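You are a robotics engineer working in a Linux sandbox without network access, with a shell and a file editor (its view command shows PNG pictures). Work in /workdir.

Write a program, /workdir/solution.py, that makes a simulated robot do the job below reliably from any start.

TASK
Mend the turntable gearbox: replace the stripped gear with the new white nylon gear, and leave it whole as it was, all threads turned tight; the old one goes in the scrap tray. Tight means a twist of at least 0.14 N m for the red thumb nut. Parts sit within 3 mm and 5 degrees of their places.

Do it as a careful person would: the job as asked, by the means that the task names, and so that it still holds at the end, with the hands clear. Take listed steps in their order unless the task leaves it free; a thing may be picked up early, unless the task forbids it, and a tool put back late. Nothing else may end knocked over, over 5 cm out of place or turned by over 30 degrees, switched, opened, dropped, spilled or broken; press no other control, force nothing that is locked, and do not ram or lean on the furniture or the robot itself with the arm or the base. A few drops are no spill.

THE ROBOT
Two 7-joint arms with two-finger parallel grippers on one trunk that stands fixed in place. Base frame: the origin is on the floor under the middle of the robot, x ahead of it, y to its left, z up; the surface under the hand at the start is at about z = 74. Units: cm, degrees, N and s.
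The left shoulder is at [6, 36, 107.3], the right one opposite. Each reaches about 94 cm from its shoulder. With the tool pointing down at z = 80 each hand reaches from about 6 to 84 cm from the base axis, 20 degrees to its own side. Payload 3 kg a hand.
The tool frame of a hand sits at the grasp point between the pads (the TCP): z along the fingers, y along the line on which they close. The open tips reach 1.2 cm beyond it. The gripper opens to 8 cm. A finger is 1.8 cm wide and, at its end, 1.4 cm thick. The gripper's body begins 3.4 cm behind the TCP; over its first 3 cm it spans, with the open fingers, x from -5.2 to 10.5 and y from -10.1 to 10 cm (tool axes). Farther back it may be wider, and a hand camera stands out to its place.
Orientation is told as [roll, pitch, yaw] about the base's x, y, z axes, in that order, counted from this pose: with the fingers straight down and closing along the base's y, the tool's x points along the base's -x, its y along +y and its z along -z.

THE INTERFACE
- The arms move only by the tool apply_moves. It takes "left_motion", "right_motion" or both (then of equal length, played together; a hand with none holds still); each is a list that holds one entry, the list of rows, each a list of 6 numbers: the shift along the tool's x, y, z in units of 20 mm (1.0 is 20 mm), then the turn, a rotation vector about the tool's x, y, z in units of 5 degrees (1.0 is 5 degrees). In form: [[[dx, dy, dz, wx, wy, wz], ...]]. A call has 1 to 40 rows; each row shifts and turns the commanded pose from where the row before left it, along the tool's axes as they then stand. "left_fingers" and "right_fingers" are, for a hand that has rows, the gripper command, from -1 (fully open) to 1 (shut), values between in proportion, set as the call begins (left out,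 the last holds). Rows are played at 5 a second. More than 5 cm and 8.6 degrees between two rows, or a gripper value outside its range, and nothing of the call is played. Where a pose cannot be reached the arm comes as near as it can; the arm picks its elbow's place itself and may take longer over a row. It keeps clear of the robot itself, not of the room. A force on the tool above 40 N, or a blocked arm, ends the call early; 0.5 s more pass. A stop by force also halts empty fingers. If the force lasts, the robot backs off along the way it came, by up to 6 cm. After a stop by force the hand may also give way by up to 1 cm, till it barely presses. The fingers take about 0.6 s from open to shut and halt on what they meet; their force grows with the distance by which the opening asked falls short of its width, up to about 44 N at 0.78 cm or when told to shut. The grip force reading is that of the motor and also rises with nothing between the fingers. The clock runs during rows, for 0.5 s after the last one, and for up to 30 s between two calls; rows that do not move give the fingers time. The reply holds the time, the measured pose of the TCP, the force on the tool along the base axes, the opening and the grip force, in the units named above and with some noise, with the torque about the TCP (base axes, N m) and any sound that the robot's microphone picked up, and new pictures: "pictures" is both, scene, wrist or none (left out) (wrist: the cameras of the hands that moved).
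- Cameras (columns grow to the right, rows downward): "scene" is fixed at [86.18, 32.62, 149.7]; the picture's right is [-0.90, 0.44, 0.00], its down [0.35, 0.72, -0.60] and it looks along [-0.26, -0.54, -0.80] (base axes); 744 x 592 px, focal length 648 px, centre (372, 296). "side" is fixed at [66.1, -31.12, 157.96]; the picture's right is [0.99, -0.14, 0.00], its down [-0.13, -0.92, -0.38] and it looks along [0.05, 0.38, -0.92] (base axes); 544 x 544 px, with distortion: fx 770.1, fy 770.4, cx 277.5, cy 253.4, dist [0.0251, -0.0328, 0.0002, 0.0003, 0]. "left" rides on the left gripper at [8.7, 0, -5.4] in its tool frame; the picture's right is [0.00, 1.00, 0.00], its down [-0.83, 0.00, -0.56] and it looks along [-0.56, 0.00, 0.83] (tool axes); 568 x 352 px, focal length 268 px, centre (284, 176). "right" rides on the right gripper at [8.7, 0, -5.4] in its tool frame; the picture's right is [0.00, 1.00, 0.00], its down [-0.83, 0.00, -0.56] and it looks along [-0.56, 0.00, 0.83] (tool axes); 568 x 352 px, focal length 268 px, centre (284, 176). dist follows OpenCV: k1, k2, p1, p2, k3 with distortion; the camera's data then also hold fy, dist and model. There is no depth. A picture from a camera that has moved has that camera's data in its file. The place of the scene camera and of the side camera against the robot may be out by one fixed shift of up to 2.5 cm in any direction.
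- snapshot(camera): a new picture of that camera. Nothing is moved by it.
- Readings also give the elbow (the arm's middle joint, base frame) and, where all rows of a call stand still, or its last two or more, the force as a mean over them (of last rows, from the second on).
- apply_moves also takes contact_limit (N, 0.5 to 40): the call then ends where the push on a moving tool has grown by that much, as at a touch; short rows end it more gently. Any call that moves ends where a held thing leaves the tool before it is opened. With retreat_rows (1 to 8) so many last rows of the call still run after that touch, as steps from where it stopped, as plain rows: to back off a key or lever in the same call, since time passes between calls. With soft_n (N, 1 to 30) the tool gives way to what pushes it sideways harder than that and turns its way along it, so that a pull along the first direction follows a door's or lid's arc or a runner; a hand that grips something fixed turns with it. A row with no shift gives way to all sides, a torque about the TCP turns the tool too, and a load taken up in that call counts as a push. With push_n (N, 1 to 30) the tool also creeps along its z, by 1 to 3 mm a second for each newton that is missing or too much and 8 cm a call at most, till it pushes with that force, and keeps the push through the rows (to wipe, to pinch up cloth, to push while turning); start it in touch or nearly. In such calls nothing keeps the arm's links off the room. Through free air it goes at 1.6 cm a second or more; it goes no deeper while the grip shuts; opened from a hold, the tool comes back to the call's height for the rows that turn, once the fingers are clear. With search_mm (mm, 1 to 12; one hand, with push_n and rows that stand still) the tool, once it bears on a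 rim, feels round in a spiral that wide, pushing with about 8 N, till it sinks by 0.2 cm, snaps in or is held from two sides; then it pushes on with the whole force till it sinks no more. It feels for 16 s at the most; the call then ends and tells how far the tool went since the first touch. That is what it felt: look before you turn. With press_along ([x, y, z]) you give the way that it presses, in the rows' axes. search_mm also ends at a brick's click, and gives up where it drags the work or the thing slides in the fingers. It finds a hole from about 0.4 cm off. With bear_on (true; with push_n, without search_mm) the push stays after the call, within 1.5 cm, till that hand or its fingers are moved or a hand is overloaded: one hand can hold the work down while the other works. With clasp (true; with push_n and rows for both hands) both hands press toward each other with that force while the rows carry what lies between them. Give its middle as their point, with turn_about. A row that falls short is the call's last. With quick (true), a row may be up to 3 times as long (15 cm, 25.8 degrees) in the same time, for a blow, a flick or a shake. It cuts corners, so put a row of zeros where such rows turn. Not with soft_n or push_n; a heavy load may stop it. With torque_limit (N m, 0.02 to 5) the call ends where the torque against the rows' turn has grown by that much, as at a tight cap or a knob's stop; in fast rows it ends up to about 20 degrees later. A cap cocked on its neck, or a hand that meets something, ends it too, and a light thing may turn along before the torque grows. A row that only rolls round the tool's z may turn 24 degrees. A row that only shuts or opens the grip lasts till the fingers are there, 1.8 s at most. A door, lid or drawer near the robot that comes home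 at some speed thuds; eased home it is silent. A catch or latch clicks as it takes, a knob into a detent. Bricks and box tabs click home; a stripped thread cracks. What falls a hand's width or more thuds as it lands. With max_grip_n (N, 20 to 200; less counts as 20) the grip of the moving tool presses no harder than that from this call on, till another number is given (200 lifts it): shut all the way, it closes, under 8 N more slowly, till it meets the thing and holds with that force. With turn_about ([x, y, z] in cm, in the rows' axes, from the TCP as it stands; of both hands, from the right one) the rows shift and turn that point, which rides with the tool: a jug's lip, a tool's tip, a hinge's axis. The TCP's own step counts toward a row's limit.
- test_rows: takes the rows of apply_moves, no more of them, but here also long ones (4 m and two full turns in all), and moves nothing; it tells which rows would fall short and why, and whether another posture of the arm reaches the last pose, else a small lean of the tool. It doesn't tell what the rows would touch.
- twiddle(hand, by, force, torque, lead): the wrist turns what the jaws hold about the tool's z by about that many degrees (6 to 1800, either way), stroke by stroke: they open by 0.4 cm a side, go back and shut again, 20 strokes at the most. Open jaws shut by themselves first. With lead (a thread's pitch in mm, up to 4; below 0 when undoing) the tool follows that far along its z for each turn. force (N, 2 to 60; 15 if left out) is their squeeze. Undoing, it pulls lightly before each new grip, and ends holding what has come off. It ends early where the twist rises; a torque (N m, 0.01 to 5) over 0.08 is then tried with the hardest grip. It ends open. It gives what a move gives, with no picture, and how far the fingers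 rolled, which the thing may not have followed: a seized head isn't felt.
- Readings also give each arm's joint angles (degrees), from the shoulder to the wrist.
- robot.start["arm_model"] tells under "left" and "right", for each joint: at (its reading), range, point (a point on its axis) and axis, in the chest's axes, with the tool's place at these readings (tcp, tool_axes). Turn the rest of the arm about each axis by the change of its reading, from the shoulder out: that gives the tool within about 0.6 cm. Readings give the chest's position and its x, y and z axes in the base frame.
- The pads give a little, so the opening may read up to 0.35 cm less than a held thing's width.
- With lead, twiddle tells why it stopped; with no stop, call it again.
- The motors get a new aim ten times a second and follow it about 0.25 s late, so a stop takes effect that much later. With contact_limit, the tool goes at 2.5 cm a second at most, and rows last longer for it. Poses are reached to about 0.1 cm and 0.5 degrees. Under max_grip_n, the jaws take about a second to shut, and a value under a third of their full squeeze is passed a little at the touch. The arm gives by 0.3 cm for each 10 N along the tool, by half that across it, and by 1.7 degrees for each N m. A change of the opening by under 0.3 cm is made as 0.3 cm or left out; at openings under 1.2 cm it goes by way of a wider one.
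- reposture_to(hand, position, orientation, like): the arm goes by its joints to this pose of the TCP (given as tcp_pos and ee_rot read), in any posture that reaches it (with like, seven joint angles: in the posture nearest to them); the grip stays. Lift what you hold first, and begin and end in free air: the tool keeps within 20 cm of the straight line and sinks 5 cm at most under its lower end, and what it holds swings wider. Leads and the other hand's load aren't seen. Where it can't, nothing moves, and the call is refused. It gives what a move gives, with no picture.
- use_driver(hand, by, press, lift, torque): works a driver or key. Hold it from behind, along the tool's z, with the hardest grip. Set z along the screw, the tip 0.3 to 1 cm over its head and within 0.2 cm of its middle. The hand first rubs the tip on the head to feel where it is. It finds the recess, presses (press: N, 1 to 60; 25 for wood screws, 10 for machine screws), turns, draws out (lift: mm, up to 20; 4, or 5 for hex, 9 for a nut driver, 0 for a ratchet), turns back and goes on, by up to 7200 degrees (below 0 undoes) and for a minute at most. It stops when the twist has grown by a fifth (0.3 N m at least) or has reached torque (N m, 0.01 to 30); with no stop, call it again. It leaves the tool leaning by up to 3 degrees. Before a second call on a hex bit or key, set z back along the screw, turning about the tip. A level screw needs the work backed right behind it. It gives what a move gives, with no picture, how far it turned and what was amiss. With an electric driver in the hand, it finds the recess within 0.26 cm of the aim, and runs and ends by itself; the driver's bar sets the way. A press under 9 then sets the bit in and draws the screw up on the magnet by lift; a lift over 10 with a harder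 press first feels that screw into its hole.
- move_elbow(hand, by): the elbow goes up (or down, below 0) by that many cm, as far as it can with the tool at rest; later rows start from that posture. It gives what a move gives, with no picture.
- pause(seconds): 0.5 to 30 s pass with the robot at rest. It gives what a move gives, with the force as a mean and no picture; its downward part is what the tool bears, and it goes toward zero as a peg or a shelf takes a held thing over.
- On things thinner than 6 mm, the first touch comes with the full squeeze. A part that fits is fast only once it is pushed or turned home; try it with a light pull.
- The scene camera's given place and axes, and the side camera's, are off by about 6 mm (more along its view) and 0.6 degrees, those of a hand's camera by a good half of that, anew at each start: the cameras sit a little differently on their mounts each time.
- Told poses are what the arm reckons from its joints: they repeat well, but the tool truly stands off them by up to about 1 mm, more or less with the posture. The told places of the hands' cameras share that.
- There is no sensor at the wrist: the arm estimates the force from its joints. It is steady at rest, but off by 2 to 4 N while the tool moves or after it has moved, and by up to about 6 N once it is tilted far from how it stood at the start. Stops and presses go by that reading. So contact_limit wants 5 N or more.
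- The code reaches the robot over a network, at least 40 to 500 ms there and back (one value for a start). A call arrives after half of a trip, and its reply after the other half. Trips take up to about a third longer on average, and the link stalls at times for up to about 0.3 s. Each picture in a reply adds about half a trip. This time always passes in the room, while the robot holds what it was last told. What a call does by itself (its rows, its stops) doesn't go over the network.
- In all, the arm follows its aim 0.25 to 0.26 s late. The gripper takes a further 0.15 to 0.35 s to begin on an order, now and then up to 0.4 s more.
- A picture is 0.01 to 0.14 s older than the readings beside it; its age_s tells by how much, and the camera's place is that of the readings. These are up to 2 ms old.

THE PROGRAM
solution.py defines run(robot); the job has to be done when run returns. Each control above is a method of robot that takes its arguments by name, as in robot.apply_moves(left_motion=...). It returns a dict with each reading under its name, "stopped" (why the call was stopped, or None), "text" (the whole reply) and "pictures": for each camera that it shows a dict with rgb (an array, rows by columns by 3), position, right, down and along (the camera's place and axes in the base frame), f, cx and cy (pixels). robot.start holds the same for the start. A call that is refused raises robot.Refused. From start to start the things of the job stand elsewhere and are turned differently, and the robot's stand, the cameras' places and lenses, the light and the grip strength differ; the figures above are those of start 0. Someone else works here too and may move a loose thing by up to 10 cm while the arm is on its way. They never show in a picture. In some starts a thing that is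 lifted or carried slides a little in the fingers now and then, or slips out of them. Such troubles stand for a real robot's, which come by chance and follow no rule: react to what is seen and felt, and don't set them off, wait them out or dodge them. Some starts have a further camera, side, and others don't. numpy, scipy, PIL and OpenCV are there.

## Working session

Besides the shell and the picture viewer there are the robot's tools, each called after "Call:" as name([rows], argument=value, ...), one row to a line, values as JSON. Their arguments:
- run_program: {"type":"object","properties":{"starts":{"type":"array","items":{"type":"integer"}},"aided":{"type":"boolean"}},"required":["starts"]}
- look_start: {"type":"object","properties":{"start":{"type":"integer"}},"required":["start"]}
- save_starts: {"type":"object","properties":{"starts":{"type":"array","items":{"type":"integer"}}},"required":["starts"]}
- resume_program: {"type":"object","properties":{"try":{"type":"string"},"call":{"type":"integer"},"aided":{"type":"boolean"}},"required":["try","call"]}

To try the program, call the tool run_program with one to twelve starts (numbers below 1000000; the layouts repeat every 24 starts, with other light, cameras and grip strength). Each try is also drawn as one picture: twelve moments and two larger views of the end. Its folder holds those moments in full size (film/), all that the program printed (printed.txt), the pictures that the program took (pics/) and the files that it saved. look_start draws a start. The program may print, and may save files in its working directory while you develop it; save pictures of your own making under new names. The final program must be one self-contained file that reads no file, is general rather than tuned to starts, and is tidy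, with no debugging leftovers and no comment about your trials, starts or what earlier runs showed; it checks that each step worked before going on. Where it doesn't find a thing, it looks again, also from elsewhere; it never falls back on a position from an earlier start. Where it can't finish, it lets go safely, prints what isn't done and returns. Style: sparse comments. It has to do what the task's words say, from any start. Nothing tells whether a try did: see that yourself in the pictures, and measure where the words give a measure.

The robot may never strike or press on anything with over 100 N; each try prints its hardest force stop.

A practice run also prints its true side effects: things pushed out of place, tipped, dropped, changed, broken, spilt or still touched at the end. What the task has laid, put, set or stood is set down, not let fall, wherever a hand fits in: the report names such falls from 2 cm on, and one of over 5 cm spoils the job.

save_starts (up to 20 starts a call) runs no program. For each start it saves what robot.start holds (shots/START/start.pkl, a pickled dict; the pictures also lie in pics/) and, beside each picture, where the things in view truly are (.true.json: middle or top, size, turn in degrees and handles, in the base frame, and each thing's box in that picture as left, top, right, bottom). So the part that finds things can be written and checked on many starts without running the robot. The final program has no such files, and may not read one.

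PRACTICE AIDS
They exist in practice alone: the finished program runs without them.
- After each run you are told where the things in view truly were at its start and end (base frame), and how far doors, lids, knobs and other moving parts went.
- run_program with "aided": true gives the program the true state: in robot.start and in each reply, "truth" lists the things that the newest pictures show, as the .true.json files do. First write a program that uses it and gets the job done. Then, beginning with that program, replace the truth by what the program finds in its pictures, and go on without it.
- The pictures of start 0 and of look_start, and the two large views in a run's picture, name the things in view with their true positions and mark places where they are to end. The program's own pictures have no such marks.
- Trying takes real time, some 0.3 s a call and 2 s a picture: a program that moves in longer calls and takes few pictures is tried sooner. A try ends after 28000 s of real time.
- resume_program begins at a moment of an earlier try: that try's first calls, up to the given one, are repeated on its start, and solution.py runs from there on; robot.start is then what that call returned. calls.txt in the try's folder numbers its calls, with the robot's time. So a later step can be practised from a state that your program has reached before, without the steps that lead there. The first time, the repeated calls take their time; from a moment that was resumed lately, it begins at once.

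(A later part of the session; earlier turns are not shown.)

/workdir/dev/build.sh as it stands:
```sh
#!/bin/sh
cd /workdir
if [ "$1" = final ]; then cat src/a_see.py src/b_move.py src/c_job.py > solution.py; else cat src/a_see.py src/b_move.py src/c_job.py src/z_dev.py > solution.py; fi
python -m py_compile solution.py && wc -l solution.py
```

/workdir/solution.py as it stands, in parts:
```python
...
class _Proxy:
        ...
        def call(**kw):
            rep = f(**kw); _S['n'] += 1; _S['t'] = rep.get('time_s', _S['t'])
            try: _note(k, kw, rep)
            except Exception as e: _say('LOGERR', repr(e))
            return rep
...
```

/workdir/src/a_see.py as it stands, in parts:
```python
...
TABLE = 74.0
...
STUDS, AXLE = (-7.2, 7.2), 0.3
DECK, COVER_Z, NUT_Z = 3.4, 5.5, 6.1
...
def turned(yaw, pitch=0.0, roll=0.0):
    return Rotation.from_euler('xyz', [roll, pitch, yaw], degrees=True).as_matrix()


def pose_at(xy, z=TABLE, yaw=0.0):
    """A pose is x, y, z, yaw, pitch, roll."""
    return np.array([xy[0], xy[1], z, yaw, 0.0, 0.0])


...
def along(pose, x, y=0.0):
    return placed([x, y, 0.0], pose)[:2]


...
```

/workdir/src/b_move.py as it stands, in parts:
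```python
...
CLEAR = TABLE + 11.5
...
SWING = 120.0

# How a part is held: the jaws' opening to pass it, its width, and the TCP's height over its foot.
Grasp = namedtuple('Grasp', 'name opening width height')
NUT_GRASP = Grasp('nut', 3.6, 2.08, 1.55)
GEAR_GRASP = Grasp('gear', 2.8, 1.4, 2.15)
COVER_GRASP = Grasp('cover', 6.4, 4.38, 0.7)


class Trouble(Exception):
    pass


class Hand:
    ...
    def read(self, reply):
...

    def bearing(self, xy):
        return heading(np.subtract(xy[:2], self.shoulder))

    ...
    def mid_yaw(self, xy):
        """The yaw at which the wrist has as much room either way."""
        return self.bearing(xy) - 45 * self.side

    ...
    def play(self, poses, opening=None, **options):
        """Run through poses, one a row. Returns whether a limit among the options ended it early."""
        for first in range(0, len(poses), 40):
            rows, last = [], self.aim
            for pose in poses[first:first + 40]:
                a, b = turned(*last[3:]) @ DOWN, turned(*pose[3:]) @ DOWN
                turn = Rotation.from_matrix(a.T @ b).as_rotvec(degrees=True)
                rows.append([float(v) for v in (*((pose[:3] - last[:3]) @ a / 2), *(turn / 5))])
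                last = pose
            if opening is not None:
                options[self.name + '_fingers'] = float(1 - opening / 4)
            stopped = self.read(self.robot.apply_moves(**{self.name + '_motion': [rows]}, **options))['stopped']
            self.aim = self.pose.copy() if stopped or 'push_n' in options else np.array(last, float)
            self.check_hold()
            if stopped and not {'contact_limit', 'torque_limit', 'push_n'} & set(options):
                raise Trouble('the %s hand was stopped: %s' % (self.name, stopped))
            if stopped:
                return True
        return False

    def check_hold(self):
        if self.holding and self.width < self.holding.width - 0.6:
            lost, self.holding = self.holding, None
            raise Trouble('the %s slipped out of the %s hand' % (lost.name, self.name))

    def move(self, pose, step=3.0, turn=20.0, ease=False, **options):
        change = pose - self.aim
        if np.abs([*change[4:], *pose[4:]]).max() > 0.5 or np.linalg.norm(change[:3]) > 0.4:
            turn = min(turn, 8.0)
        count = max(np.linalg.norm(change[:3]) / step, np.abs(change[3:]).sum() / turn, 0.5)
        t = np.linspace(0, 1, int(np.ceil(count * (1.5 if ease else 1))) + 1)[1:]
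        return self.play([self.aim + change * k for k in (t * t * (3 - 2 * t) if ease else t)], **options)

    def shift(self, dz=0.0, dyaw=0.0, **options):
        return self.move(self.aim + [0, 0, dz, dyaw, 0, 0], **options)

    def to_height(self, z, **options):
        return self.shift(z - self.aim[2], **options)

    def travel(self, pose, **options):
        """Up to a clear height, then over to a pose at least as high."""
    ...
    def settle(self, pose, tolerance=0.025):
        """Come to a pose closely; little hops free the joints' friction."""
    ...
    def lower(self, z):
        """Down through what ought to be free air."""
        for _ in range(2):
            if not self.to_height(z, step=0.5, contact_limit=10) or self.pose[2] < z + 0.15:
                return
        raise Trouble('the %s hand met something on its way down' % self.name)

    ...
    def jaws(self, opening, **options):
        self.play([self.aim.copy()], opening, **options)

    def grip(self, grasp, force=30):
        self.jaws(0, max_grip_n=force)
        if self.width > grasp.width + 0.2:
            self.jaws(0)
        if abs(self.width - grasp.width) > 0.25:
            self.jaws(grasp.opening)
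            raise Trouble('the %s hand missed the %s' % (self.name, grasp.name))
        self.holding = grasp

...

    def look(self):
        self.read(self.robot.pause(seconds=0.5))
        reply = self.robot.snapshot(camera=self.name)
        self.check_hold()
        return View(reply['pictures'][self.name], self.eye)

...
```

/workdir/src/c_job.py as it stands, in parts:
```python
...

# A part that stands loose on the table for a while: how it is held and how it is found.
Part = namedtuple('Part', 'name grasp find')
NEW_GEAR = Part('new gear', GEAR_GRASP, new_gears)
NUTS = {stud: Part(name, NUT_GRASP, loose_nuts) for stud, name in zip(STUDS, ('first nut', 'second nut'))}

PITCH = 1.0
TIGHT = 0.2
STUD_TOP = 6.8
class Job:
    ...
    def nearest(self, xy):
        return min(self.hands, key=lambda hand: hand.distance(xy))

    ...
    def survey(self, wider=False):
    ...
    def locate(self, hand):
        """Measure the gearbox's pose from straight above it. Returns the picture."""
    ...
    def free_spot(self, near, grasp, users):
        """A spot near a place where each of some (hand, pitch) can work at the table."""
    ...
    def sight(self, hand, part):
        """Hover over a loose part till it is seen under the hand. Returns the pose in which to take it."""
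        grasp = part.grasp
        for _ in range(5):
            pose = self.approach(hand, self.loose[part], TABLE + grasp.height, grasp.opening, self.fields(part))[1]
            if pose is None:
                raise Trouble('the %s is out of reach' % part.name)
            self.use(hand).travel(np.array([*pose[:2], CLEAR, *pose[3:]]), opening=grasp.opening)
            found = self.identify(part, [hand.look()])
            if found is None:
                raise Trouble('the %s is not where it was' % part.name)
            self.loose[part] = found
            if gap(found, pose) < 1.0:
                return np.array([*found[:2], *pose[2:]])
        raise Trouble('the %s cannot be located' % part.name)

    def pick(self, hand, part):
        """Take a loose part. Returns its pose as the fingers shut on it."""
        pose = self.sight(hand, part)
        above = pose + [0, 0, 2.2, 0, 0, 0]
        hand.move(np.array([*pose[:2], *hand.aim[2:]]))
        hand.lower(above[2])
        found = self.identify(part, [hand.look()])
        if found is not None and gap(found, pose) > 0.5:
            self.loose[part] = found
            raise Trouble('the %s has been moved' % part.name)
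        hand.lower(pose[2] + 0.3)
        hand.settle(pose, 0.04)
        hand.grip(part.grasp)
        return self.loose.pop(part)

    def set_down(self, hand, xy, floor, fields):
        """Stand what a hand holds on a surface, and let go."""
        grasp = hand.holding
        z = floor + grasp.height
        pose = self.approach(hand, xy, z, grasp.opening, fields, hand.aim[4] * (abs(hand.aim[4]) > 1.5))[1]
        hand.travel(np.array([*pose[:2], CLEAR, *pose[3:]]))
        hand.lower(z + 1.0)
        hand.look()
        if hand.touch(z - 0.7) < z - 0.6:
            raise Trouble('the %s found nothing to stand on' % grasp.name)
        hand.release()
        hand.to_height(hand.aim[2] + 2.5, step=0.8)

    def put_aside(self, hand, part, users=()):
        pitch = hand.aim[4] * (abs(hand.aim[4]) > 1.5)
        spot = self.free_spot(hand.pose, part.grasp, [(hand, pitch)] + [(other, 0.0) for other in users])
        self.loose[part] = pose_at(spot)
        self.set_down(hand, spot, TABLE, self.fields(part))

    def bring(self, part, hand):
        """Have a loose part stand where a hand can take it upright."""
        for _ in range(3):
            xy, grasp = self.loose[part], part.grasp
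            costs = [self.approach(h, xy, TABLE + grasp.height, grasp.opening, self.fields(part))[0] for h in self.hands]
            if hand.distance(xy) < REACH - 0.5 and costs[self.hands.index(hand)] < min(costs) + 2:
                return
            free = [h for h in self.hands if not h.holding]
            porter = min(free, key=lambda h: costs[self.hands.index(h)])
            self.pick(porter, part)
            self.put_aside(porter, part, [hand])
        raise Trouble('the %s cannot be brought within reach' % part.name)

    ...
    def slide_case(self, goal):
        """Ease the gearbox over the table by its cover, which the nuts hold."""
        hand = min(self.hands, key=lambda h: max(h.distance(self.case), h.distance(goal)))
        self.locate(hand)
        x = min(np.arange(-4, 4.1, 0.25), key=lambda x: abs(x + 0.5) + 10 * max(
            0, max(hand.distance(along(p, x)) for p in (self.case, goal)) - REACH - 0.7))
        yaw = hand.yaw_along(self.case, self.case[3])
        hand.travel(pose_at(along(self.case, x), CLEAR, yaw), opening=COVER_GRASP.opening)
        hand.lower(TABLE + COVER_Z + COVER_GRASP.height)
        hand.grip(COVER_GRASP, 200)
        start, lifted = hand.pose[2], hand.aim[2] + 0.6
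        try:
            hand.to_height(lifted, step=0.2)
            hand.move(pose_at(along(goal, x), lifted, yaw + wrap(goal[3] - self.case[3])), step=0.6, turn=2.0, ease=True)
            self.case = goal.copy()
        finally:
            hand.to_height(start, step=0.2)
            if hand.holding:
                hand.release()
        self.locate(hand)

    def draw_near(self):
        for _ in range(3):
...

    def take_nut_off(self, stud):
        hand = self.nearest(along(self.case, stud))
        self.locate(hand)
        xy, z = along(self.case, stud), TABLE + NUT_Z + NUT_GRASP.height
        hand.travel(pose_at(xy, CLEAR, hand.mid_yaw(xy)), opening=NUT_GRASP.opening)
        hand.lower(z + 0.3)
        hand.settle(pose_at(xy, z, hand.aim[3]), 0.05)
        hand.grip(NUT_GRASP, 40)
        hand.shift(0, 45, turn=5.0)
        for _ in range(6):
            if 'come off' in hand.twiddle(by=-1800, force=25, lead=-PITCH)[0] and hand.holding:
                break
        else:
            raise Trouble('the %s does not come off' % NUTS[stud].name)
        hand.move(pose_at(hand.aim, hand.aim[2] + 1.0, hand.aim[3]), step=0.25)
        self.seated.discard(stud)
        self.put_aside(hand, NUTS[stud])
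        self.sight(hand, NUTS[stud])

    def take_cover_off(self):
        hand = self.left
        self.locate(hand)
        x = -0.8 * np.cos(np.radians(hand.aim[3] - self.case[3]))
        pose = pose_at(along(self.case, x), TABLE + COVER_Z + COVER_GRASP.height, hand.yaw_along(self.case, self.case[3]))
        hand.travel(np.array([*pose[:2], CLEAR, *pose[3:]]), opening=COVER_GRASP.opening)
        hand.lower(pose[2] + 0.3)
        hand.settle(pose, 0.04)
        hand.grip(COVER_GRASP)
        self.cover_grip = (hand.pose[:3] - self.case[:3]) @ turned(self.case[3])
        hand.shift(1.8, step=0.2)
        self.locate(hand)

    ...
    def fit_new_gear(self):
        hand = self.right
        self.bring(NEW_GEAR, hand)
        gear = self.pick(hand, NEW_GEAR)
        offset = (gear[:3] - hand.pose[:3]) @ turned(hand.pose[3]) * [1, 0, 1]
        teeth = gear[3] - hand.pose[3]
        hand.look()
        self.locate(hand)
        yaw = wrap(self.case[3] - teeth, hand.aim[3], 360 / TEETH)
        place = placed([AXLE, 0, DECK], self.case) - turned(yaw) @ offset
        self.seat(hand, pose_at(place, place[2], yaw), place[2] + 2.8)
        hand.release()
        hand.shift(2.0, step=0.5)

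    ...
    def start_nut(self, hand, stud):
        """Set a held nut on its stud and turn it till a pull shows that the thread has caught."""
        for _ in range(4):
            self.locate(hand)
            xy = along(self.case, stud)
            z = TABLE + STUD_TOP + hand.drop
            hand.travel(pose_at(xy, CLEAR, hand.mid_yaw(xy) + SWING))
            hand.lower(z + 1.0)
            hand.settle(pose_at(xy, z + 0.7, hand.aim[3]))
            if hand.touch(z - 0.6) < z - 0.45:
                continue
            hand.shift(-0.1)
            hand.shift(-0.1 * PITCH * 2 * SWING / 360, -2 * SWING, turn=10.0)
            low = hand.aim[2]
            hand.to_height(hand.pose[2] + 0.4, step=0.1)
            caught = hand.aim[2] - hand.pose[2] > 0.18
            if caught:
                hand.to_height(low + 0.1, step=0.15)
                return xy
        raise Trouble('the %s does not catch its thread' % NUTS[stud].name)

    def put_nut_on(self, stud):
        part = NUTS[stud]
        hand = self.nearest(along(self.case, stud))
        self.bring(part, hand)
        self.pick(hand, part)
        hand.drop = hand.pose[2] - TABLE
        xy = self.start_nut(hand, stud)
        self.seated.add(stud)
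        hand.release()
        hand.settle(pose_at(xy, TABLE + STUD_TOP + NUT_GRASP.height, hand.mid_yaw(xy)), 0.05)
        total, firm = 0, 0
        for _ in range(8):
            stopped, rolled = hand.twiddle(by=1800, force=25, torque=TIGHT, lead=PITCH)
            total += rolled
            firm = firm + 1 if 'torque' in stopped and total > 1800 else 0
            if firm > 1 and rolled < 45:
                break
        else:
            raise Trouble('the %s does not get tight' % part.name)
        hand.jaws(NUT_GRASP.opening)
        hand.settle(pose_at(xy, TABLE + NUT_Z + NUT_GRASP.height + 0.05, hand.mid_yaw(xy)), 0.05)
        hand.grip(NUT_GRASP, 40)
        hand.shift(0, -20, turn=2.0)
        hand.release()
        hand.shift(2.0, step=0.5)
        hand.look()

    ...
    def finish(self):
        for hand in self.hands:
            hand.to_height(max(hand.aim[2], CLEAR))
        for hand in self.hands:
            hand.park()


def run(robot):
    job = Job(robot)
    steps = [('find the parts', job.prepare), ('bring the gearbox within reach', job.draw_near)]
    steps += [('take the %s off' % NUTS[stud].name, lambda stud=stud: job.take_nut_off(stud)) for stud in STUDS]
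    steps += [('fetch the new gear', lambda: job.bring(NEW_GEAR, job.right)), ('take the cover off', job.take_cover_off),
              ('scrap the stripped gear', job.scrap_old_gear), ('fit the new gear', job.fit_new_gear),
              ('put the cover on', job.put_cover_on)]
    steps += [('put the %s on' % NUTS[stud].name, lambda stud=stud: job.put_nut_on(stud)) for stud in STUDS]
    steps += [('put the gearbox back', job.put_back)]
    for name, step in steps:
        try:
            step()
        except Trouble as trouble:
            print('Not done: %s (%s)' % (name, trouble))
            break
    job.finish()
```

```bash
cd /workdir; cp src/c_job.py dev/c_job_v1.py; python - <<'E'
p='src/b_move.py'; s=open(p).read()
a=s.index("# How a part is held"); b=s.index("class Trouble")
s=s[:a].rstrip('\n')+'''

# The jaws' opening to pass a part, its width, the TCP's height over its foot, its outline and its finder.
Part = namedtuple('Part', 'name opening width height plan find')
NEW_GEAR = Part('new gear', 2.8, 1.4, 2.1, (1.8, 1.8), new_gears)
OLD_GEAR = NEW_GEAR._replace(name='stripped gear', find=old_gears)
COVER = Part('cover', 6.4, 4.38, 0.5, (8.5, 2.2), covers)
NUT_PART = Part('first nut', 3.6, 2.08, 1.5, (1.2, 1.2), loose_nuts)
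NUTS = dict(zip(STUDS, (NUT_PART, NUT_PART._replace(name='second nut'))))


'''+s[b:]
s=s.replace("""            lost, self.holding = self.holding, None
            raise Trouble('the %s slipped out of the %s hand' % (lost.name, self.name))""","""            lost, self.holding = self.holding, None
            raise Trouble('the %s slipped out of the %s hand' % (lost.name, self.name))""")
s=s.replace("""            stopped = self.read(self.robot.apply_moves(**{self.name + '_motion': [rows]}, **options))['stopped']
""","""            stopped = self.call(self.robot.apply_moves, **{self.name + '_motion': [rows]}, **options)['stopped']
""")
s=s.replace("""    def bearing(self, xy):""","""    def call(self, control, **arguments):
        try:
            return self.read(control(**arguments))
        except self.robot.Refused as refusal:
            raise Trouble('the %s hand refused: %s' % (self.name, refusal)) from None

    def bearing(self, xy):""")
a=s.index("    def grip(self"); b=s.index("    def look(self)")
s=s[:a]+'''    def grip(self, part, force=40):
        self.jaws(0, max_grip_n=force)
        if self.width > part.width + 0.2:
            self.jaws(0)
        if abs(self.width - part.width) > 0.25:
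            self.jaws(part.opening)
            raise Trouble('the %s hand missed the %s' % (self.name, part.name))
        self.holding = part

    def release(self):
        part, self.holding = self.holding, None
        self.jaws(part.opening)
        if self.width < part.opening - 0.3:
            self.jaws(part.opening)

    def is_anchored(self):
        """Try a light pull: does what the hand holds stay where it is?"""
        start = self.pose[2]
        self.to_height(start + 0.4, step=0.1)
        anchored = self.aim[2] - self.pose[2] > 0.19
        if anchored:
            self.to_height(start, step=0.2)
        return anchored

    def twiddle(self, **options):
        """Returns why it stopped and how far the fingers rolled."""
        reply = self.call(self.robot.twiddle, hand=self.name, **options)
        self.aim = self.pose.copy()
        rolled = re.search(r'fingers rolled: -?([\\d.]+)', reply['text'])
        return reply['stopped'] or '', float(rolled[1]) if rolled else 0.0

'''+s[b:]
open(p,'w').write(s)

p='src/a_see.py'; s=open(p).read()
s+='''

def old_gears(view):
    return []


def covers(view):
    return []
'''
open(p,'w').write(s)

p='src/c_job.py'; s=open(p).read()
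a=s.index("# A part that stands loose"); b=s.index("PITCH = 1.0")
s=s[:a]+s[b:]
s=s.replace("COVER_GRASP","COVER").replace("NUT_GRASP","NUT_PART").replace("GEAR_GRASP","NEW_GEAR")
s=s.replace("        grasp = part.grasp\n","        grasp = part\n").replace("part.grasp","part")
s=s.replace("xy, grasp = self.loose[part], part\n","xy, grasp = self.loose[part], part\n")
a=s.index("    def take_nut_off"); b=s.index("    def take_cover_off")
s=s[:a]+'''    def stroke(self, hand, part, xy, z, sense):
        """Wind the wrist back, take a fresh grip on a nut and turn it: sense 1 undoes. Returns the angle turned."""
        if hand.holding:
            hand.release()
        hand.move(pose_at(xy, z, hand.mid_yaw(xy) - sense * SWING))
        hand.grip(part, 25)
        start = hand.pose[3]
        hand.shift(sense * PITCH * 2 * SWING / 360, sense * 2 * SWING, **({'torque_limit': 0.25} if sense < 0 else {}))
        return abs(hand.pose[3] - start)

    def over_nut(self, hand, stud, z, yaw):
        self.locate(hand)
        xy = along(self.case, stud)
        hand.travel(pose_at(xy, CLEAR, hand.mid_yaw(xy) + yaw), opening=NUT_PART.opening)
        hand.lower(z + 0.3)
        hand.settle(pose_at(xy, z, hand.aim[3]), 0.05)
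        return xy

    def take_nut_off(self, stud):
        part, hand = NUTS[stud], self.nearest(along(self.case, stud))
        if stud in self.seated:
            z = TABLE + NUT_Z + part.height + 0.1
            xy = self.over_nut(hand, stud, z, -SWING)
            hand.grip(part)
            hand.shift(0, 45, turn=5.0)
            hand.shift(0, 2 * SWING - 45)
            angle = 2 * SWING
            while angle < 1500 or hand.is_anchored():
                if angle > 4000:
                    hand.release()
                    raise Trouble('the %s does not come off' % part.name)
                angle += self.stroke(hand, part, xy, z + min(PITCH * angle / 360, 0.6) - 0.1, 1)
            self.seated.discard(stud)
            self.loose[part] = hand.pose.copy()
            hand.shift(0.6, step=0.2)
        if hand.holding is part:
            self.put_aside(hand, part)
        self.sight(hand, part)

'''+s[b:]
s=s.replace("PITCH = 1.0","PITCH = 0.1")
s=s.replace("hand.shift(-0.1 * PITCH * 2","hand.shift(-PITCH * 2")
a=s.index("            low = hand.aim[2]\n"); b=s.index("        raise Trouble('the %s does not catch")
s=s[:a]+"""            if hand.is_anchored():
                return xy
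"""+s[b:]
s=s.replace("z = TABLE + STUD_TOP + hand.drop","z = TABLE + STUD_TOP - 0.1 + NUT_PART.height").replace("        hand.drop = hand.pose[2] - TABLE\n","")
a=s.index("        hand.release()\n        hand.settle(pose_at(xy, TABLE + STUD_TOP"); b=s.index("        else:\n            raise Trouble('the %s does not get tight'")
s=s[:a]+'''        angle, z = 2 * SWING, TABLE + STUD_TOP + part.height
        for _ in range(12):
            if angle < 1750:
                angle += self.stroke(hand, part, xy, z - PITCH * angle / 360, -1)
        hand.release()
        hand.settle(pose_at(xy, TABLE + NUT_Z + part.height + 0.2, hand.mid_yaw(xy)), 0.05)
        firm = 0
        for _ in range(8):
            stopped, rolled = hand.twiddle(by=720, force=25, torque=TIGHT, lead=10 * PITCH)
            firm = firm + 1 if 'torque' in stopped else 0
            if firm > 1 and rolled < 45:
                break
'''+s[b:]
s=s.replace("TABLE + NUT_Z + NUT_PART.height + 0.05, hand.mid_yaw","TABLE + NUT_Z + NUT_PART.height + 0.1, hand.mid_yaw")
s=s.replace("""            if found is None:
                raise Trouble('the %s is not where it was' % part.name)
""","""            if found is None:
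                self.survey()
                raise Trouble('the %s is not where it was' % part.name)
""")
s=s.replace("""        self.bring(NEW_GEAR, hand)
        gear = self.pick""","""        if hand.holding:
            self.put_aside(hand, hand.holding)
        self.bring(NEW_GEAR, hand)
        gear = self.pick""")
s=s.replace("""        self.bring(part, hand)
        self.pick(hand, part)
""","""        if hand.holding:
            self.put_aside(hand, hand.holding)
        self.bring(part, hand)
        self.pick(hand, part)
""")
s=s.replace("        return self.loose.pop(part)","        return self.loose[part]")
s=s.replace("""        hand.release()
        hand.shift(2.0, step=0.5)

    def put_cover_on""","""        hand.release()
        del self.loose[NEW_GEAR]
        hand.shift(2.0, step=0.5)

    def put_cover_on""")
s=s.replace("        self.seated.add(stud)\n","        self.seated.add(stud)\n        del self.loose[part]\n")
s=s.replace("""        spot = self.free_spot(hand.pose""","""        self.loose.pop(part, None)
        spot = self.free_spot(hand.pose""")
s=s.replace("hand.grip(NEW_GEAR)\n        hand.shift(3.2","hand.grip(OLD_GEAR)\n        hand.shift(3.2")
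a=s.index("    for name, step in steps:")
s=s[:a]+'''    for name, step in steps:
        for attempt in range(3):
            try:
                step()
                break
            except Trouble as trouble:
                reason = trouble
                if 'slipped' in str(trouble):
                    job.survey()
                    job.finish()
                    return
        else:
            print('Not done: %s (%s)' % (name, reason))
            break
    job.finish()
'''
open(p,'w').write(s)
E
dev/build.sh; python - <<'E'
import ast,builtins,sys
src=open('/workdir/solution.py').read(); t=ast.parse(src)
names=set(dir(builtins))
for n in ast.walk(t):
    if isinstance(n,(ast.FunctionDef,ast.ClassDef)): names.add(n.name)
    if isinstance(n,ast.Name) and isinstance(n.ctx,ast.Store): names.add(n.id)
    if isinstance(n,ast.arg): names.add(n.arg)
    if isinstance(n,ast.alias): names.add((n.asname or n.name).split('.')[0])
    if isinstance(n,ast.ExceptHandler) and n.name: names.add(n.name)
print({(n.id,n.lineno) for n in ast.walk(t) if isinstance(n,ast.Name) and n.id not in names})
E
sed -n '/def start_nut/,/def put_back/p' src/c_job.py
```

```text
1128 solution.py
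set()
    def start_nut(self, hand, stud):
        """Set a held nut on its stud and turn it till a pull shows that the thread has caught."""
        for _ in range(4):
            self.locate(hand)
            xy = along(self.case, stud)
            z = TABLE + STUD_TOP - 0.1 + NUT_PART.height
            hand.travel(pose_at(xy, CLEAR, hand.mid_yaw(xy) + SWING))
            hand.lower(z + 1.0)
            hand.settle(pose_at(xy, z + 0.7, hand.aim[3]))
            if hand.touch(z - 0.6) < z - 0.45:
                continue
            hand.shift(-0.1)
            hand.shift(-PITCH * 2 * SWING / 360, -2 * SWING, turn=10.0)
            if hand.is_anchored():
                return xy
        raise Trouble('the %s does not catch its thread' % NUTS[stud].name)

    def put_nut_on(self, stud):
        part = NUTS[stud]
        hand = self.nearest(along(self.case, stud))
        if hand.holding:
            self.put_aside(hand, hand.holding)
        self.bring(part, hand)
        self.pick(hand, part)
        xy = self.start_nut(hand, stud)
        self.seated.add(stud)
        del self.loose[part]
        angle, z = 2 * SWING, TABLE + STUD_TOP + part.height
        for _ in range(12):
            if angle < 1750:
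                angle += self.stroke(hand, part, xy, z - PITCH * angle / 360, -1)
        hand.release()
        hand.settle(pose_at(xy, TABLE + NUT_Z + part.height + 0.2, hand.mid_yaw(xy)), 0.05)
        firm = 0
        for _ in range(8):
            stopped, rolled = hand.twiddle(by=720, force=25, torque=TIGHT, lead=10 * PITCH)
            firm = firm + 1 if 'torque' in stopped else 0
            if firm > 1 and rolled < 45:
                break
        else:
            raise Trouble('the %s does not get tight' % part.name)
        hand.jaws(NUT_PART.opening)
        hand.settle(pose_at(xy, TABLE + NUT_Z + NUT_PART.height + 0.1, hand.mid_yaw(xy)), 0.05)
        hand.grip(NUT_PART, 40)
        hand.shift(0, -20, turn=2.0)
        hand.release()
        hand.shift(2.0, step=0.5)
        hand.look()

    def put_back(self):
```

```bash
cd /workdir; cat > dev/lint.py <<'E'
import ast,builtins,sys
src=open('/workdir/solution.py').read(); t=ast.parse(src)
names=set(dir(builtins)); attrs=set(); defs=set(); loads=set()
for n in ast.walk(t):
    if isinstance(n,(ast.FunctionDef,ast.ClassDef)): names.add(n.name); defs.add(n.name)
    if isinstance(n,ast.Name) and isinstance(n.ctx,ast.Store): names.add(n.id)
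    if isinstance(n,ast.Name) and isinstance(n.ctx,ast.Load): loads.add(n.id)
    if isinstance(n,ast.arg): names.add(n.arg)
    if isinstance(n,ast.alias): names.add((n.asname or n.name).split('.')[0])
    if isinstance(n,ast.ExceptHandler) and n.name: names.add(n.name)
    if isinstance(n,ast.Attribute):
        (attrs if isinstance(n.ctx,ast.Store) else loads).add(n.attr)
print('undefined',{(n.id,n.lineno) for n in ast.walk(t) if isinstance(n,ast.Name) and n.id not in names})
print('no attr',{(n.attr,n.lineno) for n in ast.walk(t) if isinstance(n,ast.Attribute) and isinstance(n.value,ast.Name) and n.value.id in('self','hand','job','view') and n.attr not in attrs|defs})
top={x.id for n in t.body if isinstance(n,ast.Assign) for tg in n.targets for x in ast.walk(tg) if isinstance(x,ast.Name)}
print('unused',{d for d in defs|top if d not in loads and not d.startswith('_') and d!='run'})
E
python dev/lint.py
```

```text
undefined set()
no attr set()
unused set()
```

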